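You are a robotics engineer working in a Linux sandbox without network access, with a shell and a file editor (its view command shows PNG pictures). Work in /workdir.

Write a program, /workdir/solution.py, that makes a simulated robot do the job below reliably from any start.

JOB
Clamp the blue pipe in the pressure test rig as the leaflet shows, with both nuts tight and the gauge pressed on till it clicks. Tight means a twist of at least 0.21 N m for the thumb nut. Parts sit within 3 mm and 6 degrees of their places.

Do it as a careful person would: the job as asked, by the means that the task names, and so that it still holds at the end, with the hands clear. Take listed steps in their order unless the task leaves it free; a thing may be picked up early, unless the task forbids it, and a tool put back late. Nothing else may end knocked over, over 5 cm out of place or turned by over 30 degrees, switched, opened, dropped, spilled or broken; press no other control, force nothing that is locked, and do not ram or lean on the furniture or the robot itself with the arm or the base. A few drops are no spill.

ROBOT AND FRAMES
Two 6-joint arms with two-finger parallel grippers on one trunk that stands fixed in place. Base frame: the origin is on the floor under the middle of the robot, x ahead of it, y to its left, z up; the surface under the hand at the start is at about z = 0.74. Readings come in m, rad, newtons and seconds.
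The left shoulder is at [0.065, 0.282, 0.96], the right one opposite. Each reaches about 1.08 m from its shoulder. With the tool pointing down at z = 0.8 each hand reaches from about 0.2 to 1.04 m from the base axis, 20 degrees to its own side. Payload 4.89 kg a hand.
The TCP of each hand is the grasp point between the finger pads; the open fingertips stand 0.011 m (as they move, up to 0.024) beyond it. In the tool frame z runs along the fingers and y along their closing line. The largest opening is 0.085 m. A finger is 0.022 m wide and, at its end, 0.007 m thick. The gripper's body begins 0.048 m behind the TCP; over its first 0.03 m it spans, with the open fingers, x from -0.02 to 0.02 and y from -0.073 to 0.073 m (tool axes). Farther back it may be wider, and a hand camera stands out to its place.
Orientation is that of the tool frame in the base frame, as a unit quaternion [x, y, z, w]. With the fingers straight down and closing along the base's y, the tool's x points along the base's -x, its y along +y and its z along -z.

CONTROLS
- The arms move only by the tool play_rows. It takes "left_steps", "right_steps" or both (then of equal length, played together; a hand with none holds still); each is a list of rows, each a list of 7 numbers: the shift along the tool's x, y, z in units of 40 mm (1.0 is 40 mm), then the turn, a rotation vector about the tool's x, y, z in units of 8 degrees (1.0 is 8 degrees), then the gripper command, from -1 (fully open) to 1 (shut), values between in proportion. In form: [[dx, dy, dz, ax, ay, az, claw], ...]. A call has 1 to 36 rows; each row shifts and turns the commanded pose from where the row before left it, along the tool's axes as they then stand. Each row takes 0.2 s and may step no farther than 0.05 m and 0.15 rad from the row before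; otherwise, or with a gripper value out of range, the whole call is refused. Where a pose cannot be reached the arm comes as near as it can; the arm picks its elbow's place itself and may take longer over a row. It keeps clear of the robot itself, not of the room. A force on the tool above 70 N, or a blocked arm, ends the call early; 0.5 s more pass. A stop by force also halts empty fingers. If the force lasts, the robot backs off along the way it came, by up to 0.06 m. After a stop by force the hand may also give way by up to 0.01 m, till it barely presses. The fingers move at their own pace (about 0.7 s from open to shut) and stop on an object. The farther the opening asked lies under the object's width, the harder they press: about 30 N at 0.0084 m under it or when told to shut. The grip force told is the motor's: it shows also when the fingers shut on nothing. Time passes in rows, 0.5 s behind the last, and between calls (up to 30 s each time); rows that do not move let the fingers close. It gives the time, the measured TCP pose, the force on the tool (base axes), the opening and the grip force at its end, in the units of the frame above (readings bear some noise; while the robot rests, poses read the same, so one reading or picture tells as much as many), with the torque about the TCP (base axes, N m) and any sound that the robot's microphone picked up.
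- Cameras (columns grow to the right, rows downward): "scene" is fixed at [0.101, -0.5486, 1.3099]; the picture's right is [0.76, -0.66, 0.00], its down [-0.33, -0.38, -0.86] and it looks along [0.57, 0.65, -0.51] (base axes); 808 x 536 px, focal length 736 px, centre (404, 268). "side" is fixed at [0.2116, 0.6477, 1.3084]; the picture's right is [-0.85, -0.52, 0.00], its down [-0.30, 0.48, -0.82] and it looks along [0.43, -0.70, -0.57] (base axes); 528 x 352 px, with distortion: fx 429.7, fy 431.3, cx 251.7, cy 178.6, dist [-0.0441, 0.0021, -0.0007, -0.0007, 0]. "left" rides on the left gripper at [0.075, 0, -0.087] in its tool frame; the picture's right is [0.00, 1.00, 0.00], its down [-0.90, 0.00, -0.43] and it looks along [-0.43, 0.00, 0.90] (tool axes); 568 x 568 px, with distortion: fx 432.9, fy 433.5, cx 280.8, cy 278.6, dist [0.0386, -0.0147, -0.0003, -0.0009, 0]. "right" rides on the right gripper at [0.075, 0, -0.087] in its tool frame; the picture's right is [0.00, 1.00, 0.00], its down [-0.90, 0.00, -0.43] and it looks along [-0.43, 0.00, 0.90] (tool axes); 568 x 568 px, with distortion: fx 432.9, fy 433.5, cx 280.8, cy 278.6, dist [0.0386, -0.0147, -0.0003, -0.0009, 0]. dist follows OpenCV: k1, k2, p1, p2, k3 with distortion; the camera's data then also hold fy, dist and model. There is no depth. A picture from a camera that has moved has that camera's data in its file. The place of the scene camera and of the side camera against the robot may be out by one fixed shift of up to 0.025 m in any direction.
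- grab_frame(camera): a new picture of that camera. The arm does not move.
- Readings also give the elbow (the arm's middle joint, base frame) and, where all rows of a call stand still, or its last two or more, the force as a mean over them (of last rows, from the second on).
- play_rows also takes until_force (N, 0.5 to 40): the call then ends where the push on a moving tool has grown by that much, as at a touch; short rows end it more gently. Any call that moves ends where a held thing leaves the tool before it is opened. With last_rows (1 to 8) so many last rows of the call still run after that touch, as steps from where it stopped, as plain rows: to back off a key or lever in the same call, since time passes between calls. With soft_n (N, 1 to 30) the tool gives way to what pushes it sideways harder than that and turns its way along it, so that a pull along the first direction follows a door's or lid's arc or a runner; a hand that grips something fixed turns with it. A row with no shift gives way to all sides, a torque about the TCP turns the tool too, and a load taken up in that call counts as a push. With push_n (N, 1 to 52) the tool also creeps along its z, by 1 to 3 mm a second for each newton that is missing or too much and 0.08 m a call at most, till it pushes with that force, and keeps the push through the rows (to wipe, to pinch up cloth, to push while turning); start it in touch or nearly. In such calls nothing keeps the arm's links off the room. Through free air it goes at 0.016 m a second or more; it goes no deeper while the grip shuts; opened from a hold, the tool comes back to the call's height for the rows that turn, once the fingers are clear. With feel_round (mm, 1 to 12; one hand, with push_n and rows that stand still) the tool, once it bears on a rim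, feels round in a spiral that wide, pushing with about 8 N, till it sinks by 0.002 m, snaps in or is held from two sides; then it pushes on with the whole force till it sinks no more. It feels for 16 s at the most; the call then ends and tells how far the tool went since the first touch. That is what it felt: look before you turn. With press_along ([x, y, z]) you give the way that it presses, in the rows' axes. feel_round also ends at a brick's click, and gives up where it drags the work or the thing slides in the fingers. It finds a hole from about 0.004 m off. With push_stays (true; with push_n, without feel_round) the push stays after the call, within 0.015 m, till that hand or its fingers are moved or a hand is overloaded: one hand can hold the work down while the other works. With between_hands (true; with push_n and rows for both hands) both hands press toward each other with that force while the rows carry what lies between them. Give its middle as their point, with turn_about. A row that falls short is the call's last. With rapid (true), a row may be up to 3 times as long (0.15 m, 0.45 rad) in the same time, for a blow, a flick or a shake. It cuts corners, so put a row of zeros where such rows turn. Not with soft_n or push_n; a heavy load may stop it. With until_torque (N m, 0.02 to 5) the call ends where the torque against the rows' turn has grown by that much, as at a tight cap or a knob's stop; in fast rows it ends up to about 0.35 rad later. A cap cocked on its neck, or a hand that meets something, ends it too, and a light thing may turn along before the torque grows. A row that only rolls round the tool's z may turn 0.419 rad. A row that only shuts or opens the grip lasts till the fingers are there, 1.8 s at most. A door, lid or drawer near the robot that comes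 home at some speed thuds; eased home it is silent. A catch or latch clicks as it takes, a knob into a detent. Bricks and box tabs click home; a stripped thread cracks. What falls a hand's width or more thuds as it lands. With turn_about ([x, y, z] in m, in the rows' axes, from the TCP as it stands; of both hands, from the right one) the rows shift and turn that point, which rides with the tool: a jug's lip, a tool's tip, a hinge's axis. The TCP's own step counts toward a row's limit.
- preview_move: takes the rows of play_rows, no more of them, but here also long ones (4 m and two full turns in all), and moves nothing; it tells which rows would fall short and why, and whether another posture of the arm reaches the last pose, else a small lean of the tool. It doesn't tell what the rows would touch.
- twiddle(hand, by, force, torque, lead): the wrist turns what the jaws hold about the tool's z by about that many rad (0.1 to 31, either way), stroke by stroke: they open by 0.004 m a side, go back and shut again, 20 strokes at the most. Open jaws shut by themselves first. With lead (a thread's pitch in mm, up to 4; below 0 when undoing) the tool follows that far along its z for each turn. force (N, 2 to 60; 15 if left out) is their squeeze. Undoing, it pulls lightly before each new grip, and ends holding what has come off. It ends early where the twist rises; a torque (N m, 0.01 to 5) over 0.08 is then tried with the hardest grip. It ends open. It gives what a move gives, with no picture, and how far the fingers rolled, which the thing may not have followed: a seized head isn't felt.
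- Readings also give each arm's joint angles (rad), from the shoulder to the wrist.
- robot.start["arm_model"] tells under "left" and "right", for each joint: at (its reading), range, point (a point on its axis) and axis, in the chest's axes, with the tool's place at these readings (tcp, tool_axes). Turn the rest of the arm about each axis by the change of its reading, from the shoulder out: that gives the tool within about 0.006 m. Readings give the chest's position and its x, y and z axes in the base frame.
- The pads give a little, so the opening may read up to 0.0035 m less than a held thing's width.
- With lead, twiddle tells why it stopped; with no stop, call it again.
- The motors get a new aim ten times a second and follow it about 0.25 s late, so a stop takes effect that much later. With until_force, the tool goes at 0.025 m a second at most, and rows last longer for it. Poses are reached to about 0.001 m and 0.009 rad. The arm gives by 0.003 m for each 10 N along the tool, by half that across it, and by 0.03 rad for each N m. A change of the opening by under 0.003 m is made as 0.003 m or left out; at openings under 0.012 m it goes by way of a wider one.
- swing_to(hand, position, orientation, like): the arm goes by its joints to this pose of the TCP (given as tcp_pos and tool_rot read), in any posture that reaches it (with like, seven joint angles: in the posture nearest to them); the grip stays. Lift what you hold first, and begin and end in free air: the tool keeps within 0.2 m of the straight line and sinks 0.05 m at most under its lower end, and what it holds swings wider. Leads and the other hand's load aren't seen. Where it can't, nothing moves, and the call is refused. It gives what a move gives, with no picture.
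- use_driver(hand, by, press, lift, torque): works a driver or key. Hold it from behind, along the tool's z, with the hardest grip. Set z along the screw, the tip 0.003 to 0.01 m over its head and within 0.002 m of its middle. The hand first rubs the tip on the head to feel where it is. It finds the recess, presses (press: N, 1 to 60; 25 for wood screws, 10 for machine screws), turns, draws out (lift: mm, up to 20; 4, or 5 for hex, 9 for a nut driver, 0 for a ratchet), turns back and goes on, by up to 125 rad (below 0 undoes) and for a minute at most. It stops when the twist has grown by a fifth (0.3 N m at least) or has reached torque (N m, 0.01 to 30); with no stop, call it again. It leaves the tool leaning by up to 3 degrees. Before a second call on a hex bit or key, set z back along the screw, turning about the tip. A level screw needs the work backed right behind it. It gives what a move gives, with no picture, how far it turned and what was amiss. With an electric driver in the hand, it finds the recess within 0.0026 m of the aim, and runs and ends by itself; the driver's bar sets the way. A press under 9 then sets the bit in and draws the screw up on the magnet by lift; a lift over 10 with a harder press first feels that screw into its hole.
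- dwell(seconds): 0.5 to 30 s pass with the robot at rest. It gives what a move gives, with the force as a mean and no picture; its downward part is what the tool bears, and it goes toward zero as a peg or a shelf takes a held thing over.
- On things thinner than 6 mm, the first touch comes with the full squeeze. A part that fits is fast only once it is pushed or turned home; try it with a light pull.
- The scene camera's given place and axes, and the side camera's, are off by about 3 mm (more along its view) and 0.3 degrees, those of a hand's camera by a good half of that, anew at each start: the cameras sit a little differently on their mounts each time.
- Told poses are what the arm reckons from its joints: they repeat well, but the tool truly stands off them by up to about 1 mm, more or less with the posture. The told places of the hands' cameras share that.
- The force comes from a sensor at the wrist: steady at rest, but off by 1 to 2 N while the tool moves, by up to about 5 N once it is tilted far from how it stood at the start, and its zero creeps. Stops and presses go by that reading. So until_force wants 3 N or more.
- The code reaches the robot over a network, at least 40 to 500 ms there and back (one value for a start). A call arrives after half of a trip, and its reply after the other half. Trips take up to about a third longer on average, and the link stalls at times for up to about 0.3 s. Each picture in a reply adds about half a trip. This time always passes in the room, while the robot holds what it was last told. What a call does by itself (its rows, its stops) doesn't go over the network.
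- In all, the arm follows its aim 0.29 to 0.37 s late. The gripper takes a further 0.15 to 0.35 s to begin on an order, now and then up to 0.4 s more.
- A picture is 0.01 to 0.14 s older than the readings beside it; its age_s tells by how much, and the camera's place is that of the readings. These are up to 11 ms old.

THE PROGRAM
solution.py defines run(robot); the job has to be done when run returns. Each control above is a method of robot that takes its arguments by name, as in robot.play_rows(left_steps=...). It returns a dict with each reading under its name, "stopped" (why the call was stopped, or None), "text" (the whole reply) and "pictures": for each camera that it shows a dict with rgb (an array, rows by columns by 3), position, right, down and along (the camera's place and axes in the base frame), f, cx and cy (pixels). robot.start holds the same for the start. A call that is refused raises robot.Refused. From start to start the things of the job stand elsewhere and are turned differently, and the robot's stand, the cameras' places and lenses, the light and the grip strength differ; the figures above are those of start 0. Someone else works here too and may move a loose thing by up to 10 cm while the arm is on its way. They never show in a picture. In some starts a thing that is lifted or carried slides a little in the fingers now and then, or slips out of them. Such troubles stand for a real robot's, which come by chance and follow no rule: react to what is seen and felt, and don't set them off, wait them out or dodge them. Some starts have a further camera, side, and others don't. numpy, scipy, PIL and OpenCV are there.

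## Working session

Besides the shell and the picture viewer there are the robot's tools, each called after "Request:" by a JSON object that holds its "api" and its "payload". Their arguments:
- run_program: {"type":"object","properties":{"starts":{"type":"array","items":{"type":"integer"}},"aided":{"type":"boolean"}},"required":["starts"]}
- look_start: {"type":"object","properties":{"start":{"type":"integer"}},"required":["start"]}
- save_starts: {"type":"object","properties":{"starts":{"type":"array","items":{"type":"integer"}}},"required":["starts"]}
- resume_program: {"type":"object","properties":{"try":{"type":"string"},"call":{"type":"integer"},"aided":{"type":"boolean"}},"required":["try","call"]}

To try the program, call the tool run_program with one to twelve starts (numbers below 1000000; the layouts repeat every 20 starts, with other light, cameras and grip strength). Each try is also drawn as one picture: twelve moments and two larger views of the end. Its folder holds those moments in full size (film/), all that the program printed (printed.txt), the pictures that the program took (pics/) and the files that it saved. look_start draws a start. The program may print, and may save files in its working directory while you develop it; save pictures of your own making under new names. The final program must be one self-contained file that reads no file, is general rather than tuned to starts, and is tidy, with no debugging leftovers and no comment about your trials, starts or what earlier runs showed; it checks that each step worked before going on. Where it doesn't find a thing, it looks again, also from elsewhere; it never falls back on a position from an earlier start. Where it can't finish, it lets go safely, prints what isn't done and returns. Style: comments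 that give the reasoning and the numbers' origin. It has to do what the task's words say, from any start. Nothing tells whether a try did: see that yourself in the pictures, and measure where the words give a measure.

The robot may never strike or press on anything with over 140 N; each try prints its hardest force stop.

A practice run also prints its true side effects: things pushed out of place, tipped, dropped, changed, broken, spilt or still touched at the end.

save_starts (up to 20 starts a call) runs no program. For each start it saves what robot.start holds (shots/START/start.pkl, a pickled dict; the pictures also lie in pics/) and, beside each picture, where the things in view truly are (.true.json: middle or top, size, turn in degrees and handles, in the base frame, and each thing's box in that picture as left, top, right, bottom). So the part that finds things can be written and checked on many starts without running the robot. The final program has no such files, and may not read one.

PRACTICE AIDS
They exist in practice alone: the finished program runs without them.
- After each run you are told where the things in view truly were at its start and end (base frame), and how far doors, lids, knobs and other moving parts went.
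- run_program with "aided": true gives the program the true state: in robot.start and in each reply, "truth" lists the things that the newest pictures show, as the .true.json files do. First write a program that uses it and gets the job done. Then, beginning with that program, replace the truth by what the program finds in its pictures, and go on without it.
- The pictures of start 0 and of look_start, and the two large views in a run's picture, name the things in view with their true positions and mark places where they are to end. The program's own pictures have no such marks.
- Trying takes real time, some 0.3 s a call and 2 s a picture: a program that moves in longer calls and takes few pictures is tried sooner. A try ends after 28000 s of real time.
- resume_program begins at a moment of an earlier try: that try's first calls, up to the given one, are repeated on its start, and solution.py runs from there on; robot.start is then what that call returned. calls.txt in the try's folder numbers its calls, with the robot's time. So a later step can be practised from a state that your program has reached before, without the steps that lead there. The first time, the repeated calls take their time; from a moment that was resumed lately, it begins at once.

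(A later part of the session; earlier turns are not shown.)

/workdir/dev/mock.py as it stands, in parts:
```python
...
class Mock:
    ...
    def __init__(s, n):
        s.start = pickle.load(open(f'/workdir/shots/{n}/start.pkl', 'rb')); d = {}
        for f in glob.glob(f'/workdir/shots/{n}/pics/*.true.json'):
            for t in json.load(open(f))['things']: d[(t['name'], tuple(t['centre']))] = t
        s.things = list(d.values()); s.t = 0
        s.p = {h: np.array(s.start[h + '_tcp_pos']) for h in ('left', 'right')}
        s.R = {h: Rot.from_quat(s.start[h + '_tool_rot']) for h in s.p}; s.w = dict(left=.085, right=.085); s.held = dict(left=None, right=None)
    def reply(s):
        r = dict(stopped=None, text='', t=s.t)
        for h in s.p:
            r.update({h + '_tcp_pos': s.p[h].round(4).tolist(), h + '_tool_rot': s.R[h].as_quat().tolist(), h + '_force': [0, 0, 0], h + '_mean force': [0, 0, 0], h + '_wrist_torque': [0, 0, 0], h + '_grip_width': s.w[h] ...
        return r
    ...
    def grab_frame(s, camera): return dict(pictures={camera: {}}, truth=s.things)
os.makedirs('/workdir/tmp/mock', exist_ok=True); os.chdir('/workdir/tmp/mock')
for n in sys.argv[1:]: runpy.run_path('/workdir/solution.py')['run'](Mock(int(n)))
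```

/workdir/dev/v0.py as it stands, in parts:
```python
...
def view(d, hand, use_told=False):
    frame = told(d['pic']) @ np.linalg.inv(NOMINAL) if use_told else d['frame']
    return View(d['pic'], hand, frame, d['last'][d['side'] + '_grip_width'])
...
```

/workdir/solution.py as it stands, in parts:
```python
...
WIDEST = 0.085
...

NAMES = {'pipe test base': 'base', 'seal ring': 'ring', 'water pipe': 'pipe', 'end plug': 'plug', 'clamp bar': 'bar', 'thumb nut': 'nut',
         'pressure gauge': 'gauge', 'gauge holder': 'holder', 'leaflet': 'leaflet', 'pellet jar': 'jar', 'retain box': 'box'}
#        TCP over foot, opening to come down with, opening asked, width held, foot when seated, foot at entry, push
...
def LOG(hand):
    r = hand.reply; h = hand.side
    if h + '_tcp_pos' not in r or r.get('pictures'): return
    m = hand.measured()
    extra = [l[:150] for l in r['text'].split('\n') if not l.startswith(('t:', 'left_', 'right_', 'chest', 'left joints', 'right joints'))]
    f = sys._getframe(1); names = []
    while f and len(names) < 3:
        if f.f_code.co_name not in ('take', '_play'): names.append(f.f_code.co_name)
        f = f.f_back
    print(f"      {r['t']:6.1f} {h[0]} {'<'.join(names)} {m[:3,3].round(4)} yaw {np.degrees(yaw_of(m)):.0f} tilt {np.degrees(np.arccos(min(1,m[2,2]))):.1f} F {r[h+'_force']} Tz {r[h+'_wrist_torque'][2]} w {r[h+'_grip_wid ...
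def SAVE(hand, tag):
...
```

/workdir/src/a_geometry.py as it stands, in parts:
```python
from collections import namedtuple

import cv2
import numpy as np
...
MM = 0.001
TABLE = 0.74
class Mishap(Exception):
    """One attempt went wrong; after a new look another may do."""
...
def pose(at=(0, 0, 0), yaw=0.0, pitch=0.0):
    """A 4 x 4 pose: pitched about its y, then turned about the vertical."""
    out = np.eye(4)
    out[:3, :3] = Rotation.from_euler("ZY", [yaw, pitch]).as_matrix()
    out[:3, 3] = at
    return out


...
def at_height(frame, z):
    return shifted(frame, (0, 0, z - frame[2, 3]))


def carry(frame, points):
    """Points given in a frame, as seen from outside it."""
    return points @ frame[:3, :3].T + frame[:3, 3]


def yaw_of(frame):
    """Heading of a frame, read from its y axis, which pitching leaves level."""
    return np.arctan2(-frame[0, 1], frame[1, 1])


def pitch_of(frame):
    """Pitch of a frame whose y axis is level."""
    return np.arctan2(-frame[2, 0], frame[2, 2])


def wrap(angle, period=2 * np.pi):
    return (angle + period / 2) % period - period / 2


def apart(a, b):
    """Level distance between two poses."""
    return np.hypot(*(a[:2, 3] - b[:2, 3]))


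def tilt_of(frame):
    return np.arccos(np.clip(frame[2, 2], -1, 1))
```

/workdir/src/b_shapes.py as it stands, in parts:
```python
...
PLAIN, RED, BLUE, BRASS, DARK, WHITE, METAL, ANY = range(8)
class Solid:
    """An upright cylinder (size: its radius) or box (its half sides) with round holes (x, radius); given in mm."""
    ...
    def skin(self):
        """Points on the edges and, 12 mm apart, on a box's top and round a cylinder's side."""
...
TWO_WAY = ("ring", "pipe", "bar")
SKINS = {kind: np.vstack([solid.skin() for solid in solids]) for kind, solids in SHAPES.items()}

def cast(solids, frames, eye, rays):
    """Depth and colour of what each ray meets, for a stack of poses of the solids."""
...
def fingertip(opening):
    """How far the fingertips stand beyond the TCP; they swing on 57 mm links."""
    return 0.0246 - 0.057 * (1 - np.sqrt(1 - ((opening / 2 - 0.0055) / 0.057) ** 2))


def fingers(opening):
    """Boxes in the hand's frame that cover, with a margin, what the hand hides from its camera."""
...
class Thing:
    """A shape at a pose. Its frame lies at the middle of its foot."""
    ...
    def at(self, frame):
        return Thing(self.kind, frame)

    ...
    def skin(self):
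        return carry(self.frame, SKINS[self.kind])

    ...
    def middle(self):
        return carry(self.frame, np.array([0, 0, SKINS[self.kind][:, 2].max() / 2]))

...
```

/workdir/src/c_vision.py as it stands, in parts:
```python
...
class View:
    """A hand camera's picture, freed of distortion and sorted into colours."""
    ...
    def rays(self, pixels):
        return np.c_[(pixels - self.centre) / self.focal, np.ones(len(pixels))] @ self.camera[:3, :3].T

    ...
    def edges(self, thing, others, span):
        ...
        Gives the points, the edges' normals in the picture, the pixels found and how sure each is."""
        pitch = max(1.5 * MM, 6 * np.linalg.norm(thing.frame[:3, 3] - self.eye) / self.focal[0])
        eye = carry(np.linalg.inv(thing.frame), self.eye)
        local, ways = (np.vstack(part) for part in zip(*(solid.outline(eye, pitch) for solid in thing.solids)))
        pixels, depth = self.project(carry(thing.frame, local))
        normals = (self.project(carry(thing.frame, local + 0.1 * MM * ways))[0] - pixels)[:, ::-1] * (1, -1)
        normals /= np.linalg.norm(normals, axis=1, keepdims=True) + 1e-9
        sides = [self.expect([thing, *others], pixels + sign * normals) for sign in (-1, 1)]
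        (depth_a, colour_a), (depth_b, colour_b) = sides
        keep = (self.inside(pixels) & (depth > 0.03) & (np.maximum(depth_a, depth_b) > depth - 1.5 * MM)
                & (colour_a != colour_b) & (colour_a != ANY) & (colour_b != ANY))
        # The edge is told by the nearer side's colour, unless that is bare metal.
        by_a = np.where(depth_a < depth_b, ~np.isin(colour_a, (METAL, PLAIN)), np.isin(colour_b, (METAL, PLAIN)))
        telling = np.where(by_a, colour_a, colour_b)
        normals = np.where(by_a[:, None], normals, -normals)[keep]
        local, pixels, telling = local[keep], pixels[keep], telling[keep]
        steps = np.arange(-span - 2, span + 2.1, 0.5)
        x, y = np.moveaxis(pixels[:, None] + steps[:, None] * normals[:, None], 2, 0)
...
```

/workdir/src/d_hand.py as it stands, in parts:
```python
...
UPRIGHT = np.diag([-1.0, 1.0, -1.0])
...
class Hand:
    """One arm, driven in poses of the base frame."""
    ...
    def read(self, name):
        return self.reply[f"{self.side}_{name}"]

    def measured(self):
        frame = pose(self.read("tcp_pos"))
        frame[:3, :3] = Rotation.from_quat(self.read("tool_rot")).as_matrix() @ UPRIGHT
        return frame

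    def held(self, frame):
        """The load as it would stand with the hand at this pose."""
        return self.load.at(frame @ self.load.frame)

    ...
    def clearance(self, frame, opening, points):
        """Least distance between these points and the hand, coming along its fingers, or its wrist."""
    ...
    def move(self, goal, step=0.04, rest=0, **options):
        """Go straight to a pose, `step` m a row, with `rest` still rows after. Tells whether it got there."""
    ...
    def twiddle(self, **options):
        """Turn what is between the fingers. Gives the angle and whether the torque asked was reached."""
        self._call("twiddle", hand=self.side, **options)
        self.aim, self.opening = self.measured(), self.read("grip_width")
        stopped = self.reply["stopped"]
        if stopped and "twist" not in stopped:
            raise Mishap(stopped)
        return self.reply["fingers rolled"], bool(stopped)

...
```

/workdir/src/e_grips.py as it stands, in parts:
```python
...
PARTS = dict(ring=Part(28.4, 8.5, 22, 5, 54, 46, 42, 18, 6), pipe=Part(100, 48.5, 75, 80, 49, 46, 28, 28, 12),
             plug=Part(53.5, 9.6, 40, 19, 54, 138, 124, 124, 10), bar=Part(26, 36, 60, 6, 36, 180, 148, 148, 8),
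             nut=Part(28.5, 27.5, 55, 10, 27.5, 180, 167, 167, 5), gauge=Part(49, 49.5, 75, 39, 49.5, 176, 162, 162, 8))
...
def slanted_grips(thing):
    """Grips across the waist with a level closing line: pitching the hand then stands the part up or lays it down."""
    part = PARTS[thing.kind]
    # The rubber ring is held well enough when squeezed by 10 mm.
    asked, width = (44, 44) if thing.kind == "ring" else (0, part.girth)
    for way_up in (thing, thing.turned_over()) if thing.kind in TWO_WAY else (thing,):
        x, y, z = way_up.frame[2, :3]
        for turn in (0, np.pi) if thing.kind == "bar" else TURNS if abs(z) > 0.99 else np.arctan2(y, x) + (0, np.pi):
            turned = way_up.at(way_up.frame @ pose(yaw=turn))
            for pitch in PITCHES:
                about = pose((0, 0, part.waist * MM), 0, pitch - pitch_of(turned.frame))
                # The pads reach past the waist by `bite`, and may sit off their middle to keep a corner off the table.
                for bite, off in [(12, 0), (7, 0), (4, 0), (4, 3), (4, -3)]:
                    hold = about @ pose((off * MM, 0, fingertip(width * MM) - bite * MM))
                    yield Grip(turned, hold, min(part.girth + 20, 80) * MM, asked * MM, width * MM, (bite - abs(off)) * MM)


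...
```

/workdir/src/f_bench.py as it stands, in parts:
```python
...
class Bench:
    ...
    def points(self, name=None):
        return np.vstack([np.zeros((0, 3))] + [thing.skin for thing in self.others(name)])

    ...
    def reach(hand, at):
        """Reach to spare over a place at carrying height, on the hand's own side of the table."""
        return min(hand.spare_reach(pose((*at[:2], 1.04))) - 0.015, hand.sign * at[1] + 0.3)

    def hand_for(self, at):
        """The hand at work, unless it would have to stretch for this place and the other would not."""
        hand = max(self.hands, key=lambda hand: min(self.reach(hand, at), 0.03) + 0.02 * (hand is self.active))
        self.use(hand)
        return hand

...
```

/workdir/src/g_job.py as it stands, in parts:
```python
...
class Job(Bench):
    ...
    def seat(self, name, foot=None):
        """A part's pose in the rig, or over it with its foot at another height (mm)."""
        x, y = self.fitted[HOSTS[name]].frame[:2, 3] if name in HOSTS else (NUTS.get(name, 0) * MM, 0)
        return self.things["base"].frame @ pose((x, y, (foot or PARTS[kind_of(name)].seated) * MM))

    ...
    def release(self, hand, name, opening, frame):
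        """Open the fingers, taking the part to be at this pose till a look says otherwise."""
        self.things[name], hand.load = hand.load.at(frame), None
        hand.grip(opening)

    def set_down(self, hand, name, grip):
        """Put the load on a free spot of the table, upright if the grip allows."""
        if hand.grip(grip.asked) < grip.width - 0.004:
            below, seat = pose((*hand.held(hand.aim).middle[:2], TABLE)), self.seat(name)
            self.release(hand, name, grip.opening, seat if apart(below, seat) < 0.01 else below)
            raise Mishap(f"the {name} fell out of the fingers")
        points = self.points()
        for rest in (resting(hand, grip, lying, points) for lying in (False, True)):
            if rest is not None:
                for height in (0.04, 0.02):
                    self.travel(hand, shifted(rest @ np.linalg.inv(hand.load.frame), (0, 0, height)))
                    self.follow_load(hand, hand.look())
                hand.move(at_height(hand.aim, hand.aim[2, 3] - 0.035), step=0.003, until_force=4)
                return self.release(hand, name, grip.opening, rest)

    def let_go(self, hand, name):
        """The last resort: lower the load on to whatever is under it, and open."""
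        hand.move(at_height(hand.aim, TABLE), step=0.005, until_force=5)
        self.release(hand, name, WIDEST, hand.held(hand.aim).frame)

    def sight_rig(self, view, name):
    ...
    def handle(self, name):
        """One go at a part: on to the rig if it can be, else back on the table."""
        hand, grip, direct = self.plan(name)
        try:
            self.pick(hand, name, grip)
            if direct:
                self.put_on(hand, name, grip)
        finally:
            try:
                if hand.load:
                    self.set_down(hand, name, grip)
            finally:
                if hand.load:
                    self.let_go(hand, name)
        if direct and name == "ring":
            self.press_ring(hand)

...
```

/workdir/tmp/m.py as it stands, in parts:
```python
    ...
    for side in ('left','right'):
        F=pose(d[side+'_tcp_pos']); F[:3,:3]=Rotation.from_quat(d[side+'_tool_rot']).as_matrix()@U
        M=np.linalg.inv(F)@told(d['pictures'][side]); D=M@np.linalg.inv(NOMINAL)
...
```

```bash
cd /workdir; cat > dev/mock2.py <<'E'
"""Kinematic stand-in with crude pictures: python3 dev/mock2.py START [kind:tilt ...]"""
import sys, pickle, json, glob, os, numpy as np, cv2
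os.makedirs('/workdir/tmp/mock', exist_ok=True); os.chdir('/workdir/tmp/mock')
exec(compile(open('/workdir/solution.py').read(), 'solution.py', 'exec'))
TN = {'pipe test base': 'base', 'seal ring': 'ring', 'water pipe': 'pipe', 'end plug': 'plug', 'clamp bar': 'bar', 'thumb nut': 'nut',
      'pressure gauge': 'gauge', 'gauge holder': 'holder', 'leaflet': 'leaflet'}
PAINT = np.array([(150,150,150),(140,25,22),(45,72,125),(150,115,42),(35,35,35),(225,225,225),(185,185,185),(175,175,175)])
def true_things(n):
    d = {}
    for f in glob.glob(f'/workdir/shots/{n}/pics/*.true.json'):
        for t in json.load(open(f))['things']:
            if t['name'] in TN: d[(t['name'], tuple(t['centre']))] = t
    out = []
    for t in d.values():
        k = TN[t['name']]; F = pose(t['centre'][:2] + [TABLE], np.radians(t['yaw']))
        if k == 'leaflet':
            F = pose(t['centre'], wrap(np.radians(t['yaw']) + np.pi / 4, np.pi / 2) - np.pi / 4 if 0 else wrap(np.radians(t['yaw']), np.pi / 2), -np.pi / 3) @ pose((-.104, -.134, 0))
        out.append(Thing(k, F))
    return out
class Mock:
    class Refused(Exception): pass
    def __init__(s, n, fallen):
        s.start = pickle.load(open(f'/workdir/shots/{n}/start.pkl', 'rb')); s.things = true_things(n); s.t = 0; s.turned = {}; s.snapped = False
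        s.F = {h: Hand(s, h).aim for h in ('left', 'right')}; s.mount = Hand(s, 'left').mount
        s.w = dict(left=.085, right=.085); s.held = dict(left=None, right=None); s.base = [t for t in s.things if t.kind == 'base'][0]; s.fall = fallen; s.n = 0
    def reply(s, stopped=None, text='', **more):
        r = dict(stopped=stopped, text=text + (stopped or ''), t=s.t, **more)
        for h, F in s.F.items():
            r.update({h + '_tcp_pos': F[:3, 3].round(4).tolist(), h + '_tool_rot': Rotation.from_matrix(F[:3, :3] @ UPRIGHT).as_quat().tolist(), h + '_force': [0, 0, 0], h + '_mean force': [0, 0, 0], h + '_wrist_torque': [0, 0, 0], h + '_grip_width': s.w[h], h + '_finger_force': 0})
        return r
    def floor(s, t):
        p = carry(np.linalg.inv(s.base.frame), t.frame[:3, 3]); off = np.hypot(abs(p[0]) - .047 * (t.kind == 'nut'), p[1])
        return TABLE + (PARTS[t.kind].released * MM if off < .0015 else PARTS[t.kind].entry * MM if off < .01 else 0)
    def play_rows(s, left_steps=None, right_steps=None, **kw):
        h, rows = ('left', left_steps) if left_steps else ('right', right_steps); assert 1 <= len(rows) <= 36; s.t += 1 + .2 * len(rows); text = ''
        for r in rows:
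            assert np.linalg.norm(r[:3]) * .04 <= .05 and np.radians(np.linalg.norm(r[3:6]) * 8) <= .15, r
            D = pose(UPRIGHT @ r[:3] * .04); D[:3, :3] = Rotation.from_rotvec(UPRIGHT @ np.radians(r[3:6]) * 8).as_matrix(); F = s.F[h] @ D
            w = (1 - r[6]) / 2 * .085
            if s.held[h]:
                t, rel = s.held[h]; u = t.at(F @ rel)
                if u.skin[:, 2].min() < s.floor(u) - .001 and F[2, 3] < s.F[h][2, 3]: return s.reply("touch; on the row's line")
                t.frame = u.frame
                if t.kind in s.fall and F[2, 3] > .9:
                    t.frame = pose((*F[:2, 3] + (-.03, .03), 0), 1 + s.n, np.radians(s.fall.pop(t.kind))); t.frame[2, 3] += TABLE - t.skin[:, 2].min(); s.held[h] = None; s.F[h] = F
                    return s.reply('the held thing left the tool')
                if w > s.w[h] + .002:
                    t.frame[2, 3] -= t.skin[:, 2].min() - s.floor(t) + .024 * (t.kind == 'ring' and s.floor(t) > .75); s.held[h] = None; s.w[h] = w
            else:
                if w < s.w[h] - .002:
                    for t in s.things:
                        p = carry(np.linalg.inv(F), t.skin); p = p[(abs(p[:, 0]) < .011) & (abs(p[:, 1]) < s.w[h] / 2) & (p[:, 2] > -fingertip(w)) & (p[:, 2] < .015)]
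                        if len(p) and np.ptp(p[:, 1]) > w and t.kind in PARTS: s.held[h] = (t, np.linalg.inv(F) @ t.frame); w = w or np.ptp(p[:, 1])
                s.w[h] = w
                if abs(w - .036) < .001 and apart(F, s.base.frame) < .003 and F[2, 3] - fingertip(w) < TABLE + .208: text = 'heard: snap'
            s.F[h] = F
        return s.reply(text=text)
    def twiddle(s, hand, by, **kw):
        t = min([t for t in s.things if t.kind == 'nut'], key=lambda t: apart(t.frame, s.F[hand])); a = s.turned.get(id(t), 0); d = min(by, 17, 39 - a); s.turned[id(t)] = a + d
        t.frame[2, 3] = TABLE + .167 - .007 * (a + d) / 39; s.w[hand] = .042
        return s.reply('the twist rose' if a + d >= 39 else None, **{'fingers rolled': d})
    def dwell(s, seconds): return s.reply()
    def grab_frame(s, camera):
        C = s.F[camera] @ s.mount; px = np.mgrid[:568, :568].reshape(2, -1).T[:, ::-1]; rays = np.c_[(px - 283.) / 433, np.ones(len(px))] @ C[:3, :3].T
        half = s.w[camera] / 2 / MM; tip = -fingertip(s.w[camera]) / MM
        depth, col = cast([Solid(DARK, tip, tip + 37.3, (11, 3.5), (-.75, sg * (half + 3.6))) for sg in (-1, 1)], s.F[camera][None], C[:3, 3], rays); depth, col = depth[0], col[0]
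        for t in s.things:
            mid = t.skin.mean(0); rad = np.linalg.norm(t.skin - mid, axis=1).max() + .003; v = mid - C[:3, 3]
            m = np.linalg.norm(np.cross(rays, v), axis=1) < rad * np.linalg.norm(rays, axis=1)
            if m.any():
                d, c = cast(t.solids, t.frame[None], C[:3, 3], rays[m]); i = np.flatnonzero(m)[d[0] < depth[m]]; col[i] = c[0][d[0] < depth[m]]; depth[m] = np.minimum(depth[m], d[0])
        rgb = cv2.GaussianBlur(PAINT[col].reshape(568, 568, 3).astype(np.uint8), (0, 0), .7); s.n += 1
        return dict(pictures={camera: dict(rgb=rgb, f=433, fy=433, cx=283., cy=283., dist=[0] * 5)}, truth=[])
if __name__ == '__main__':
    m = Mock(int(sys.argv[1]), {a.split(':')[0]: float(a.split(':')[1]) for a in sys.argv[2:]}); run(m)
    for t in m.things: print(t.kind, (carry(np.linalg.inv(m.base.frame), t.frame[:3, 3]) / MM).round(1), round(np.degrees(tilt_of(t.frame))))
E
cat > src/z_debug.py <<'E'


# ---- development only ----
import pickle, sys, time, builtins, traceback
_LOGF, _N, JOB = [], [0], [None]
def log(*a):
    if not _LOGF: _LOGF.append(open('log.txt', 'w'))
    builtins.print(*a, file=_LOGF[0], flush=True)
def print(*a):
    log(*a); builtins.print(*a)
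def _stack(skip=2, n=3):
    f = sys._getframe(skip); names = []
    while f and len(names) < n:
        if not f.f_code.co_name.startswith(('_', '<')): names.append(f.f_code.co_name)
        f = f.f_back
    return '<'.join(names)
def _fmt(F): return f'{F[:3, 3].round(4)} yaw {np.degrees(yaw_of(F)):.0f} tilt {np.degrees(tilt_of(F)):.1f}'
def _patch(cls, name):
    def deco(fn):
        old = getattr(cls, name)
        setattr(cls, name, lambda self, *a, **k: fn(old, self, *a, **k))
    return deco
@_patch(Hand, '_call')
def _call(old, hand, control, **k):
    old(hand, control, **k); r = hand.reply; h = hand.side
    extra = [l[:110] for l in r['text'].split('\n') if not l.startswith(('t:', 'left_', 'right_', 'chest', 'left joints', 'right joints'))]
    _N.append(0)
    log(f"      #{len(_N) - 1} {r['t']:6.1f} {h[0]} {_stack()} {_fmt(hand.measured())} F {r[h+'_force']} Tz {r[h+'_wrist_torque'][2]} w {r[h+'_grip_width']} {r[h+'_finger_force']}", *extra)
@_patch(Hand, 'look')
def _look(old, hand):
    r = hand.robot.grab_frame(camera=hand.side); job = JOB[0]; n = _N[0]; _N[0] += 1; _N.append(0)
    tag = _stack(2, 2).replace('<', '-')
    d = dict(n=n, tag=tag, side=hand.side, pic=r['pictures'][hand.side], truth=r.get('truth'), frame=hand.measured(), opening=hand.read('grip_width'),
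             things={k: (t.kind, t.frame.copy()) for k, t in job.things.items()}, fitted={k: (t.kind, t.frame.copy()) for k, t in job.fitted.items()},
             load=hand.load and (hand.load.kind, hand.load.frame.copy()), mount=hand.mount.copy())
    pickle.dump(d, open(f's{n:03d}_{tag}.pkl', 'wb'))
    log(f'   picture {n} {tag}')
    return View(d['pic'], hand, d['frame'], d['opening'])
@_patch(Job, '__init__')
def _init(old, job, robot):
    old(job, robot); JOB[0] = job
_Q = [0]
_quality = quality
def quality(*a):
    _Q[0] = _quality(*a); return _Q[0]
_find = find
def find(kind, views, others, fallen=False):
    t0 = time.process_time(); t, q = _find(kind, views, others, fallen)
    log(f'  FIND {kind} q {q:.2f}', t and _fmt(t.frame), f'{time.process_time() - t0:.0f}s'); return t, q
_in_fingers = in_fingers
def in_fingers(thing, view, others):
    t, q = _in_fingers(thing, view, others); D = np.linalg.inv(view.frame)
    log(f'  HELD {thing.kind} q {q:.2f} was {_quality(thing, view, others):.2f}', (((D @ t.frame) - (D @ thing.frame))[:3, 3] / MM).round(1), f'{np.degrees(pitch_of(D @ t.frame) - pitch_of(D @ thing.frame)):.1f}'); return t, q
@_patch(Job, 'follow_load')
def _follow(old, job, hand, view):
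    before = hand.load; r = old(job, hand, view)
    if hand.load is not before: print('  SLID', before.kind, ((hand.load.frame - before.frame)[:3, 3] / MM).round(1), round(np.degrees(pitch_of(hand.load.frame) - pitch_of(before.frame)), 1))
    return r
@_patch(Bench, 'confirm')
def _confirm(old, job, name, view):
    before = job.things[name]; r = old(job, name, view)
    log(f'  CONFIRM {name} {r} q {_Q[0]:.2f}', _fmt(job.things[name].frame), ((job.things[name].frame - before.frame)[:3, 3] / MM).round(1)); return r
@_patch(Job, 'sight_rig')
def _sight(old, job, view, name):
    before = job.seat(name); old(job, view, name)
    log(f'  SIGHT {name} q {_Q[0]:.2f}', ((job.seat(name) - before)[:3, 3] / MM).round(1), _fmt(job.seat(name)))
@_patch(Job, 'plan')
def _plan(old, job, name):
    hand, grip, direct = old(job, name); F = grip.thing.frame @ grip.hold
    (log if direct else print)(f'PLAN {name} {hand.side} direct {direct} thing tilt {np.degrees(tilt_of(grip.thing.frame)):.0f} hand {_fmt(F)} pitch {np.degrees(pitch_of(F)):.0f} opening {grip.opening:.3f} room {hand.clearance(F, grip.opening, job.points(name)):.3f} bonus {grip.bonus:.3f}')
    return hand, grip, direct
@_patch(Job, 'lower')
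def _lower(old, job, hand, goal, force):
    r = old(job, hand, goal, force); (print if r > .002 else log)(f'  LOWER {hand.load.kind} left {r / MM:.1f}'); return r
@_patch(Job, 'turn_nut')
def _turn(old, job, name, most, torque):
    r = old(job, name, most, torque); log(f'  TURN {name} {torque} {r[0]:.1f} {r[1]}'); _T.append(f"{name[-1]}:{r[0]:.1f}{'!' if r[1] else ''}"); return r
_T = []
_run = run
def run(robot):
    try: _run(robot)
    except Exception: print(traceback.format_exc()[-700:])
    print('turns', *_T, f'cpu {time.process_time():.0f}')
E
cat > build.sh <<'E'
#!/bin/sh
cd /workdir/src; cat a_geometry.py b_shapes.py c_vision.py d_hand.py e_grips.py f_bench.py g_job.py $@ > ../solution.py
E
chmod +x build.sh; ./build.sh z_debug.py; time python3 dev/mock2.py 0; grep -v "^      #" tmp/mock/log.txt | cut -c1-150 | head -60
```

```text
Traceback (most recent call last):
  File "solution.py", line 1329, in run
  File "solution.py", line 1239, in run
  File "solution.py", line 1198, in tighten_nuts
  File "solution.py", line 1269, in <lambda>
  File "solution.py", line 1325, in _turn
  File "solution.py", line 1190, in turn_nut
  File "solution.py", line 727, in twiddle
  File "solution.py", line 1269, in <lambda>
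TypeError: _call() got multiple values for argument 'hand'

turns cpu 25
base [0. 0. 0.] 0
ring [ 0.2  0.  17.7] 0
pipe [ 0.4  0.4 27.5] 0
plug [1.00e-01 3.00e-01 1.24e+02] 0
bar [  0.4   0.  147.1] 0
nut [ 47.2   0.2 167. ] 0
nut [-47.    0.2 167. ] 0
gauge [-320.3  225.     0. ] 0
holder [-231.4  296.7    0. ] 0
leaflet [-355.1   52.8   42.9] 60
   picture 0 look_down-survey
   picture 1 look_down-survey
   picture 2 look_down-survey
   picture 3 survey-run
   picture 4 look_down-survey
   picture 5 look_down-survey
   picture 6 look_down-survey
   picture 7 survey-run
  FIND base q 0.94 [0.544  0.0981 0.74  ] yaw 160 tilt 0.0 1s
  FIND leaflet q 0.91 [ 0.8589 -0.0732  0.7839] yaw -1 tilt 60.0 1s
  FIND bar q 0.92 [ 0.7213 -0.0887  0.7391] yaw -75 tilt 0.0 0s
  FIND pipe q 0.93 [0.6951 0.1039 0.7395] yaw -42 tilt 0.0 0s
  FIND gauge q 0.81 [ 0.7682 -0.223   0.74  ] yaw -3 tilt 0.0 1s
  FIND holder q 0.86 [ 0.66 -0.26  0.74] yaw 71 tilt 0.0 0s
  FIND ring q 0.81 [0.4861 0.263  0.7397] yaw -53 tilt 0.0 0s
  FIND plug q 0.83 [0.6883 0.241  0.74  ] yaw -147 tilt 0.0 1s
  FIND nut q 0.84 [ 0.638 -0.109  0.74 ] yaw -0 tilt 0.0 0s
  FIND nut q 0.80 [ 0.417 -0.093  0.74 ] yaw 9 tilt 0.0 0s
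   picture 8 look_down-use
   picture 9 look_down-use
   picture 10 look_down-use
   picture 11 look_down-locate
  CONFIRM ring True q 0.85 [0.486  0.263  0.7397] yaw -52 tilt 0.0 [-0. -0.  0.]
PLAN ring right direct True thing tilt 0 hand [0.4685 0.276  0.7681] yaw 53 tilt 0.0 pitch -0 opening 0.022 room 0.025 bonus 0.016
   picture 12 check-pick
  CONFIRM ring True q 0.92 [0.4861 0.2631 0.7397] yaw 52 tilt 0.0 [0.1 0.1 0. ]
   picture 13 check-pick
  CONFIRM ring True q 0.93 [0.4862 0.2632 0.7397] yaw 53 tilt 0.0 [0.1 0.1 0. ]
   picture 14 check_load-put_on
  HELD ring q 0.91 was 0.92 [-0.3  0.   0.3] 0.1
  SIGHT ring q 0.97 [ 0.  -0.1  0. ] [0.5441 0.0979 0.758 ] yaw 160 tilt 0.0
   picture 15 check_load-put_on
  HELD ring q 0.78 was 0.78 [-0.1  0.   0.2] 0.2
  LOWER ring left -0.4
   picture 16 look_down-locate
  CONFIRM ring True q 0.67 [0.5438 0.0979 0.758 ] yaw -15 tilt 0.0 [-0.3 -0.   0. ]
   picture 17 look_down-locate
  CONFIRM pipe True q 0.96 [0.6951 0.1041 0.7395] yaw -42 tilt 0.0 [0.  0.3 0. ]
PLAN pipe right direct True thing tilt 0 hand [0.6951 0.1041 0.8395] yaw 33 tilt 0.0 pitch -0 opening 0.075 room 0.023 bonus 0.016
   picture 18 check-pick
  CONFIRM pipe True q 0.96 [0.6952 0.1041 0.7395] yaw 33 tilt 0.0 [0.1 0.  0. ]
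   picture 19 check-pick
  CONFIRM pipe True q 0.97 [0.6954 0.1042 0.7395] yaw 33 tilt 0.0 [0.2 0.1 0. ]
   picture 20 check_load-put_on
  HELD pipe q 0.95 was 0.95 [-0.5  0.   0.5] 0.0
  SIGHT pipe q 0.94 [-0.1 -0.   0. ] [0.5439 0.0979 0.768 ] yaw 160 tilt 0.0
   picture 21 check_load-put_on
  HELD pipe q 0.92 was 0.92 [-0.6  0.   0.5] 0.1
  LOWER pipe left -0.2
   picture 22 look_down-locate
  CONFIRM pipe True q 0.92 [0.5433 0.0976 0.768 ] yaw 23 tilt 0.0 [-0.7 -0.3  0. ]
   picture 23 look_down-use
   picture 24 look_down-use
   picture 25 look_down-use
   picture 26 look_down-locate
  CONFIRM plug True q 0.88 [0.6883 0.241  0.74  ] yaw -145 tilt 0.0 [-0.  -0.1  0. ]
PLAN plug left direct True thing tilt 0 hand [0.6883 0.241  0.7935] yaw -10 tilt 0.0 pitch -0 opening 0.040 room 0.105 bonus 0.016
   picture 27 check-pick
  CONFIRM plug True q 0.92 [0.6881 0.241  0.74  ] yaw -9 tilt 0.0 [-0.2  0.1  0. ]
   picture 28 check-pick
real	0m17.097s
user	0m24.779s
sys	0m0.351s
```

```bash
cd /workdir; python3 - <<'E'
def sub(p,a,b):
    s=open(p).read(); assert a in s,(p,a); open(p,'w').write(s.replace(a,b))
sub('src/z_debug.py','''def _call(old, hand, control, **k):
    old(hand, control, **k); r = hand.reply; h = hand.side''','''def _call(old, hd, control, **k):
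    old(hd, control, **k); hand = hd; r = hand.reply; h = hand.side''')
sub('src/b_shapes.py','np.vstack([solid.skin() for solid in solids])','np.vstack([(0, 0, 0)] + [solid.skin() for solid in solids])')
sub('src/f_bench.py','min(self.reach(hand, at), 0.03) + 0.02 * (hand is self.active)','min(self.reach(hand, at), 0.08) + 0.03 * (hand is self.active)')
sub('dev/mock2.py',"os.makedirs('/workdir/tmp/mock', exist_ok=True); os.chdir('/workdir/tmp/mock')","D = '/workdir/tmp/mock' + os.environ.get('M', ''); os.makedirs(D, exist_ok=True); os.chdir(D)")
sub('dev/mock2.py',"    for t in m.things: print(t.kind, (carry(np.linalg.inv(m.base.frame), t.frame[:3, 3]) / MM).round(1), round(np.degrees(tilt_of(t.frame))))","    print('start', sys.argv[1:], 't', round(m.t), [round(t.frame[2, 3] / MM - 740) for t in m.things if t.kind in PARTS])")
E
./build.sh z_debug.py; export OMP_NUM_THREADS=1 OPENBLAS_NUM_THREADS=1
(for s in 0 2 4 6 8 10 12 14 16 18; do M=a python3 dev/mock2.py $s; done > tmp/oa.txt 2>&1 &
for s in 1 3 5 7 9 11 13 15 17 19; do M=b python3 dev/mock2.py $s; done > tmp/ob.txt 2>&1; wait); cat tmp/oa.txt tmp/ob.txt | grep -v "^The pipe is\|^turns" | cut -c1-170; grep turns tmp/oa.txt | head -1
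```

```text
start ['0'] t 403 [18, 28, 124, 148, 160, 160, 162]
start ['2'] t 410 [18, 28, 124, 148, 160, 160, 162]
start ['4'] t 453 [18, 28, 124, 148, 160, 160, 162]
start ['6'] t 411 [18, 28, 124, 148, 160, 160, 162]
start ['8'] t 421 [18, 28, 124, 148, 160, 160, 162]
start ['10'] t 403 [18, 28, 124, 148, 160, 160, 162]
start ['12'] t 453 [18, 28, 124, 148, 160, 160, 162]
start ['14'] t 404 [18, 28, 124, 148, 160, 160, 162]
start ['16'] t 448 [18, 28, 124, 148, 160, 160, 162]
Trying again: the nut has slipped.
Trying again: the nut has slipped.
Trying again: the nut has slipped.
Trying again: the nut has slipped.
Trying again: the nut has slipped.
Trying again: the nut has slipped.
Trying again: the nut has slipped.
Trying again: the nut has slipped.
Trying again: the nut has slipped.
Trying again: the nut has slipped.
Trying again: the nut has slipped.
Trying again: the nut has slipped.
Stopped: the nut 1 could not be brought into place. Not done: fit the nut 1, fit the nut 2, tighten the nuts, fit the gauge, press the gauge on.
start ['18'] t 676 [18, 28, 124, 148, 0, 0, 0]
PLAN nut 1 right direct False thing tilt 0 hand [ 0.839  -0.1551  0.7685] yaw 3 tilt 0.0 pitch -0 opening 0.055 room 0.059 bonus 0.016
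PLAN nut 2 right direct False thing tilt 0 hand [ 0.9039 -0.0708  0.7693] yaw 9 tilt 15.0 pitch -15 opening 0.048 room 0.126 bonus 0.004
start ['1'] t 558 [18, 28, 124, 148, 160, 160, 162]
start ['3'] t 408 [18, 28, 124, 148, 160, 160, 162]
start ['5'] t 384 [18, 28, 124, 148, 160, 160, 162]
start ['7'] t 378 [18, 28, 124, 148, 160, 160, 162]
start ['9'] t 403 [18, 28, 124, 148, 160, 160, 162]
start ['11'] t 400 [18, 28, 124, 148, 160, 160, 162]
PLAN nut 1 right direct False thing tilt 0 hand [ 0.736  -0.311   0.7685] yaw 3 tilt 0.0 pitch -0 opening 0.055 room 0.035 bonus 0.016
start ['13'] t 462 [18, 28, 124, 148, 160, 160, 162]
start ['15'] t 449 [18, 28, 124, 148, 160, 160, 162]
Trying again: the nut has slipped.
Trying again: the nut has slipped.
Trying again: the nut has slipped.
Trying again: the nut has slipped.
Trying again: the nut has slipped.
Trying again: the nut has slipped.
Trying again: the nut has slipped.
Trying again: the nut has slipped.
Trying again: the nut has slipped.
Trying again: the nut has slipped.
Trying again: the nut has slipped.
Trying again: the nut has slipped.
Stopped: the nut 2 could not be brought into place. Not done: fit the nut 2, tighten the nuts, fit the gauge, press the gauge on.
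start ['17'] t 716 [18, 28, 124, 148, 0, 167, 0]
start ['19'] t 457 [18, 28, 124, 148, 160, 160, 162]
turns 1:34.0 2:39.0! 1:5.0! 1:0.0! 2:0.0! cpu 22
```

```bash
cd /workdir; M=a python3 dev/mock2.py 18 >/dev/null; grep -v "^      #" tmp/mocka/log.txt | grep -n -m1 -B14 -A12 "has slipped" | cut -c1-160
```

```text
81-  CONFIRM bar True q 0.96 [0.6871 0.243  0.888 ] yaw -7 tilt 0.0 [0. 0. 0.]
82-   picture 35 look_down-locate
83-  CONFIRM nut 1 True q 0.91 [0.4599 0.08   0.74  ] yaw 96 tilt 0.0 [-0.1 -0.   0. ]
84-PLAN nut 1 left direct True thing tilt 0 hand [0.4599 0.08   0.7685] yaw -24 tilt 0.0 pitch -0 opening 0.055 room 0.137 bonus 0.016
85-   picture 36 check-pick
86-  CONFIRM nut 1 True q 0.92 [0.4601 0.08   0.74  ] yaw -24 tilt 0.0 [ 0.2 -0.   0. ]
87-   picture 37 check-pick
88-  CONFIRM nut 1 True q 0.93 [0.4601 0.08   0.74  ] yaw -23 tilt 0.0 [0.1 0.  0. ]
89-   picture 38 check_load-put_on
90-  HELD nut q 0.00 was 0.00 [0. 0. 0.] 0.0
91-   picture 39 set_down-handle
92-  HELD nut q 0.88 was 0.88 [-0.1  0.   0.1] 0.0
93-   picture 40 set_down-handle
94-  HELD nut q 0.88 was 0.88 [-0.1  0.   0.1] 0.0
95:Trying again: the nut has slipped.
96-   picture 41 look_down-locate
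97-  CONFIRM nut 1 True q 0.91 [4.998e-01 1.000e-04 7.400e-01] yaw -30 tilt 0.0 [-0.2  0.1  0. ]
98-PLAN nut 1 left direct True thing tilt 0 hand [4.998e-01 1.000e-04 7.685e-01] yaw -30 tilt 0.0 pitch -0 opening 0.055 room 0.127 bonus 0.016
99-   picture 42 check-pick
100-  CONFIRM nut 1 True q 0.92 [4.999e-01 1.000e-04 7.400e-01] yaw -30 tilt 0.0 [0. 0. 0.]
101-   picture 43 check-pick
102-  CONFIRM nut 1 True q 0.93 [0.5  0.   0.74] yaw -31 tilt 0.0 [ 0.1 -0.   0. ]
103-   picture 44 check_load-put_on
104-  HELD nut q 0.00 was 0.00 [0. 0. 0.] 0.0
105-   picture 45 set_down-handle
106-  HELD nut q 0.88 was 0.88 [ 0. -0. -0.] 0.1
107-   picture 46 set_down-handle
```

```bash
cd /workdir; export OMP_NUM_THREADS=1 OPENBLAS_NUM_THREADS=1; python3 tmp/t13.py over near done > tmp/oa.txt 2>&1 &
sleep 3; python3 - <<'E'
def sub(p,a,b):
    s=open(p).read(); assert a in s,(p,a); open(p,'w').write(s.replace(a,b))
sub('/workdir/src/c_vision.py','''        (depth_a, colour_a), (depth_b, colour_b) = sides
''','''        # A surface that tells nothing, like the leaflet's print, still does as a background well behind the edge.
        (depth_a, colour_a), (depth_b, colour_b) = [(reach, np.where((colour == ANY) & (reach > depth + 0.04), PLAIN, colour)) for reach, colour in sides]
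''')
E
python3 tmp/t13.py over near done > tmp/ob.txt 2>&1; wait; grep -v "^[0-9]" tmp/oa.txt | cut -c1-130; echo; grep -c "^[0-9]" tmp/oa.txt tmp/ob.txt; cat tmp/ob.txt | cut -c1-130
```

```text
('bar', 'done') 10 [0.39 0.12 0.37 0.54 0.07 0.92] [0.44 0.45 0.52 0.2  0.14 0.02] 0.89
('bar', 'held') 25 [ 0.05  0.16  0.03  0.22 -0.03  0.88] [0.45 0.32 0.34 0.23 0.04 0.04] 0.81
('gauge', 'done') 8 [-0.33  0.05  0.75  0.85 -0.14  0.76] [0.62 0.18 0.39 0.21 0.4  0.02] 0.74
('gauge', 'held') 13 [-0.23 -0.06  0.23  0.3   0.01  0.61] [0.46 0.48 0.66 0.22 0.03 0.02] 0.56
('nut', 'done') 19 [-0.95 -0.11  1.58  0.51  0.05  0.62] [0.62 0.47 0.54 1.5  1.15 0.08] 0.57
('nut', 'held') 40 [-0.73  0.03  0.68  0.1  -0.    0.77] [0.52 0.32 0.47 1.3  0.01 0.1 ] 0.61
('pipe', 'done') 10 [-0.22  0.16  0.38  0.16  0.    0.7 ] [0.37 0.42 0.36 0.1  0.11 0.04] 0.67
('pipe', 'held') 21 [-0.22  0.08  0.07  0.11 -0.    0.91] [0.47 0.6  0.45 0.21 0.09 0.07] 0.69
('plug', 'done') 8 [ 0.39  0.   -1.39  0.08  0.37  0.8 ] [0.49 0.38 0.26 0.34 0.35 0.01] 0.78
('plug', 'held') 19 [ 0.09  0.15 -0.33  0.27  0.    0.79] [0.42 0.37 0.41 0.36 0.02 0.03] 0.7
('ring', 'done') 8 [-0.63  0.14  1.02 -0.47  0.12  0.8 ] [0.37 0.3  0.21 0.22 0.34 0.06] 0.68
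('ring', 'held') 5 [-0.17 -0.36  0.27 -0.26 -0.03  0.85] [0.42 0.41 0.83 0.33 0.06 0.04] 0.76

tmp/oa.txt:11
tmp/ob.txt:12
2 68 done nut 2 [-0.41 -0.38  1.56  1.65 -0.59  0.51] tilt 0 w 0.0412
3 20 done ring [  3.46   1.31 -16.52  -0.31   0.12   0.4 ] tilt 28 w 0.0601
4 20 done ring [  3.61  -1.49 -31.26   6.14  -1.24   0.  ] tilt 18 w 0.06
4 38 done plug [ 1.16  0.23 -3.35 -0.13  1.07  0.78] tilt 0 w 0.0237
4 76 over gauge [-0.23 -0.11 -1.23  0.82 -0.14  0.52] tilt 0 w 0.0496
4 77 near gauge [-0.23 -0.34 -1.12  0.82 -0.13  0.52] tilt 0 w 0.0496
5 15 near ring [ 1.14 -0.08 -2.58  0.66 -0.01  0.68] tilt 0 w 0.0093
6 35 over plug [ 0.58 -0.18 -3.24  0.71 -0.01  0.66] tilt 0 w 0.0096
6 69 done nut 2 [-0.88  0.67  1.4   0.42  0.34  0.54] tilt 0 w 0.0412
8 14 over ring [-31.96  50.25 180.99  23.81   0.     0.01] tilt 38 w 0.0
9 38 done plug [ 1.32 -0.61 -3.42  0.32  0.25  0.78] tilt 0 w 0.0236
11 89 near gauge [0.27 0.44 0.83 0.21 0.04 0.49] tilt 0 w 0.0496
('bar', 'done') 10 [0.38 0.12 0.37 0.54 0.07 0.92] [0.44 0.45 0.52 0.2  0.14 0.02] 0.89
('bar', 'held') 25 [ 0.    0.15  0.03  0.21 -0.02  0.88] [0.46 0.32 0.34 0.23 0.04 0.05] 0.81
('gauge', 'done') 8 [-0.33  0.05  0.75  0.85 -0.14  0.76] [0.62 0.18 0.39 0.21 0.4  0.02] 0.74
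('gauge', 'held') 13 [-0.23 -0.05  0.23  0.3   0.01  0.61] [0.46 0.48 0.66 0.22 0.03 0.02] 0.56
('nut', 'done') 18 [-0.97 -0.11  1.63  0.49  0.05  0.63] [0.63 0.46 0.55 1.54 1.17 0.08] 0.57
('nut', 'held') 40 [-0.73  0.04  0.68  0.1  -0.    0.77] [0.52 0.32 0.47 1.3  0.01 0.1 ] 0.61
('pipe', 'done') 10 [-0.05  0.17 -0.09  0.26  0.03  0.66] [0.45 0.46 0.56 0.11 0.13 0.03] 0.64
('pipe', 'held') 21 [-0.19  0.09  0.08  0.15 -0.01  0.91] [0.47 0.6  0.45 0.2  0.09 0.06] 0.69
('plug', 'done') 8 [ 0.37  0.   -1.38  0.08  0.35  0.8 ] [0.49 0.38 0.26 0.34 0.35 0.01] 0.78
('plug', 'held') 19 [ 0.09  0.15 -0.34  0.25  0.    0.78] [0.41 0.37 0.41 0.38 0.02 0.04] 0.69
('ring', 'done') 8 [-0.63  0.14  1.02 -0.47  0.12  0.8 ] [0.37 0.3  0.21 0.22 0.34 0.06] 0.68
('ring', 'held') 5 [-0.18 -0.35  0.28 -0.31 -0.03  0.85] [0.42 0.41 0.84 0.33 0.06 0.04] 0.76
```

```bash
cd /workdir; ./build.sh z_debug.py; export OMP_NUM_THREADS=1 OPENBLAS_NUM_THREADS=1
(for a in "18" "0 pipe:90 nut:180" "2 ring:90 gauge:180" "4 plug:180 gauge:63" "6 pipe:90 nut:90"; do M=a python3 dev/mock2.py $a; done > tmp/oa.txt 2>&1 &
for a in "17" "1 pipe:90 nut:90" "3 gauge:90 plug:60" "5 ring:90 nut:180" "7 bar:180 pipe:180"; do M=b python3 dev/mock2.py $a; done > tmp/ob.txt 2>&1; wait); cat tmp/oa.txt tmp/ob.txt | grep -v "^The pipe is\|^turns" | uniq | cut -c1-170
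```

```text
start ['18'] t 398 [18, 28, 124, 148, 160, 160, 162]
Trying again: the pipe fell out of the fingers.
PLAN pipe left direct False thing tilt 89 hand [0.6176 0.206  0.7735] yaw -57 tilt 36.0 pitch -36 opening 0.069 room 0.009 bonus 0.012
Trying again: the nut 1 fell out of the fingers.
Stopped: the nut 1 lies where no hand can take it. Not done: fit the nut 1, fit the nut 2, tighten the nuts, fit the gauge, press the gauge on.
start ['0', 'pipe:90', 'nut:180'] t 331 [18, 28, 124, 148, 0, 14, 0]
Trying again: the ring fell out of the fingers.
PLAN ring left direct False thing tilt 90 hand [0.4046 0.4503 0.7747] yaw 139 tilt 55.0 pitch 55 opening 0.074 room 0.152 bonus 0.001
Trying again: the gauge fell out of the fingers.
PLAN gauge right direct False thing tilt 180 hand [ 0.5235 -0.008   0.765 ] yaw 81 tilt 36.0 pitch -36 opening 0.070 room 0.027 bonus 0.004
PLAN gauge right direct False thing tilt 90 hand [0.5778 0.0385 0.7719] yaw -60 tilt 36.0 pitch -36 opening 0.070 room 0.061 bonus 0.012
start ['2', 'ring:90', 'gauge:180'] t 586 [18, 28, 124, 148, 160, 160, 162]
Trying again: the plug fell out of the fingers.
Stopped: the plug is nowhere to be seen. Not done: fit the plug, fit the bar, fit the nut 1, fit the nut 2, tighten the nuts, fit the gauge, press the gauge on.
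start ['4', 'plug:180', 'gauge:63'] t 268 [18, 28, 50, 0, 0, 0, 0]
Trying again: the pipe fell out of the fingers.
PLAN pipe right direct False thing tilt 90 hand [0.5415 0.1256 0.7724] yaw 123 tilt 36.0 pitch -36 opening 0.069 room 0.074 bonus 0.012
Trying again: the nut 1 fell out of the fingers.
PLAN nut 1 right direct False thing tilt 90 hand [ 0.7612 -0.1342  0.7715] yaw -15 tilt 30.0 pitch 30 opening 0.048 room 0.002 bonus 0.004
PLAN nut 1 right direct False thing tilt 90 hand [0.592  0.0609 0.7682] yaw -120 tilt 36.0 pitch -36 opening 0.048 room 0.150 bonus 0.001
start ['6', 'pipe:90', 'nut:90'] t 587 [18, 138, 124, 148, 160, 160, 162]
start ['17'] t 397 [18, 28, 124, 148, 160, 160, 162]
Trying again: the pipe fell out of the fingers.
PLAN pipe right direct False thing tilt 90 hand [ 0.6051 -0.1658  0.7723] yaw 83 tilt 36.0 pitch -36 opening 0.069 room 0.027 bonus 0.012
PLAN nut 1 right direct False thing tilt 0 hand [ 0.839  -0.1551  0.7685] yaw 3 tilt 0.0 pitch -0 opening 0.055 room 0.059 bonus 0.016
Trying again: the right arm was stopped on its way.
PLAN nut 1 right direct False thing tilt 90 hand [ 0.8187 -0.1233  0.7662] yaw 9 tilt 0.0 pitch 0 opening 0.048 room 0.071 bonus 0.012
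PLAN nut 1 left direct False thing tilt 90 hand [ 0.5411 -0.108   0.7682] yaw -150 tilt 36.0 pitch -36 opening 0.048 room 0.023 bonus 0.001
PLAN nut 2 right direct False thing tilt 0 hand [ 0.9039 -0.0709  0.7693] yaw 9 tilt 15.0 pitch -15 opening 0.048 room 0.126 bonus 0.004
start ['1', 'pipe:90', 'nut:90'] t 722 [18, 28, 124, 148, 160, 160, 162]
Trying again: the plug fell out of the fingers.
PLAN plug left direct False thing tilt 60 hand [0.6765 0.4039 0.7742] yaw -73 tilt 15.0 pitch -15 opening 0.074 room 0.167 bonus 0.012
Trying again: the gauge fell out of the fingers.
PLAN gauge right direct False thing tilt 90 hand [ 0.6264 -0.1355  0.7797] yaw 51 tilt 30.0 pitch -30 opening 0.070 room 0.002 bonus 0.004
PLAN gauge left direct False thing tilt 90 hand [0.5398 0.143  0.7707] yaw 30 tilt 48.0 pitch 48 opening 0.070 room 0.100 bonus 0.012
start ['3', 'gauge:90', 'plug:60'] t 580 [18, 28, 124, 148, 160, 160, 162]
Trying again: the ring fell out of the fingers.
PLAN ring left direct False thing tilt 90 hand [0.433  0.3413 0.7746] yaw -41 tilt 55.0 pitch 55 opening 0.074 room 0.023 bonus 0.001
Trying again: the nut 1 fell out of the fingers.
Stopped: the nut 1 lies where no hand can take it. Not done: fit the nut 1, fit the nut 2, tighten the nuts, fit the gauge, press the gauge on.
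start ['5', 'ring:90', 'nut:180'] t 340 [28, 28, 124, 148, 14, 0, 0]
Trying again: the pipe fell out of the fingers.
Trying again: the bar fell out of the fingers.
start ['7', 'bar:180', 'pipe:180'] t 425 [18, 138, 124, 160, 160, 160, 162]
```

```bash
cd /workdir; cat > dev/sub.py <<'E'
def sub(p,a,b):
    p='/workdir/'+p; s=open(p).read(); assert s.count(a)==1,(p,a,s.count(a)); open(p,'w').write(s.replace(a,b))
E
python3 - <<'E'
exec(open('/workdir/dev/sub.py').read())
sub('src/e_grips.py','[(12, 0), (7, 0), (4, 0), (4, 3), (4, -3)]','[(12, 0), (7, 0), (4, 0), (4, 3), (4, -3), (0, 7), (0, -7)]')
sub('src/g_job.py','''        finally:
            try:
                if hand.load:
                    self.set_down(hand, name, grip)
            finally:
                if hand.load:
                    self.let_go(hand, name)
        if direct''','''        finally:
            self.unload(hand, name, grip)
        if direct''')
sub('src/g_job.py','''        if hand.grip(grip.asked) < grip.width - 0.004:
            below, seat = pose((*hand.held(hand.aim).middle[:2], TABLE)), self.seat(name)
            self.release(hand, name, grip.opening, seat if apart(below, seat) < 0.01 else below)
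            raise Mishap(f"the {name} fell out of the fingers")
        points''','''        points''')
sub('src/g_job.py','''    def let_go(self, hand, name):
        """The last resort: lower the load on to whatever is under it, and open."""
        hand.move(at_height(hand.aim, TABLE), step=0.005, until_force=5)
        self.release(hand, name, WIDEST, hand.held(hand.aim).frame)
''','''    def unload(self, hand, name, grip):
        """Leave the hand empty, whatever has happened."""
        for tries_left in (2, 1, 0):
            if not hand.load:
                return
            if hand.grip(grip.asked) < grip.width - 0.004:
                print(f"The {name} fell out of the fingers.")
                below, seat = pose((*hand.held(hand.aim).middle[:2], TABLE)), self.seat(name)
                self.release(hand, name, grip.opening, seat if apart(below, seat) < 0.01 else below)
            elif tries_left:
                with suppress(Mishap):
                    self.set_down(hand, name, grip)
            else:  # it can't be carried anywhere: lower it on to whatever is under it
                hand.move(at_height(hand.aim, TABLE), step=0.005, until_force=5)
                self.release(hand, name, grip.opening, hand.held(hand.aim).frame)
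''')
sub('src/a_geometry.py','from collections import namedtuple\n','from collections import namedtuple\nfrom contextlib import suppress\n')
E
./build.sh z_debug.py; export OMP_NUM_THREADS=1 OPENBLAS_NUM_THREADS=1
(M=a python3 dev/mock2.py 0 nut:180 plug:129 > tmp/oa.txt 2>&1 &
M=b python3 dev/mock2.py 1 nut:90 > tmp/ob.txt 2>&1; wait); cat tmp/oa.txt tmp/ob.txt | grep -v "^The pipe is\|^turns" | uniq | cut -c1-170
```

```text
The plug fell out of the fingers.
Trying again: the left arm was stopped on its way.
PLAN plug left direct False thing tilt 129 hand [0.6537 0.2852 0.7716] yaw -73 tilt 0.0 pitch 0 opening 0.074 room 0.124 bonus 0.012
PLAN plug left direct False thing tilt 90 hand [ 0.456  -0.2401  0.7739] yaw -0 tilt 36.0 pitch -36 opening 0.074 room 0.073 bonus 0.012
The nut 1 fell out of the fingers.
Trying again: the right arm was stopped on its way.
PLAN nut 1 right direct False thing tilt 180 hand [ 0.6198 -0.0729  0.7658] yaw 27 tilt 48.0 pitch 48 opening 0.048 room 0.039 bonus -0.007
PLAN nut 1 right direct False thing tilt 90 hand [ 0.6921 -0.0591  0.7681] yaw -120 tilt 36.0 pitch -36 opening 0.048 room 0.066 bonus 0.001
start ['0', 'nut:180', 'plug:129'] t 625 [18, 28, 124, 148, 160, 160, 162]
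PLAN nut 1 right direct False thing tilt 0 hand [ 0.839  -0.1551  0.7685] yaw 3 tilt 0.0 pitch -0 opening 0.055 room 0.059 bonus 0.016
The nut 1 fell out of the fingers.
PLAN nut 1 left direct False thing tilt 90 hand [ 0.7891 -0.1385  0.768 ] yaw 34 tilt 36.0 pitch -36 opening 0.048 room 0.004 bonus 0.001
PLAN nut 2 right direct False thing tilt 0 hand [ 0.9039 -0.0709  0.7693] yaw 9 tilt 15.0 pitch -15 opening 0.048 room 0.126 bonus 0.004
start ['1', 'nut:90'] t 584 [18, 28, 124, 148, 160, 160, 162]
```

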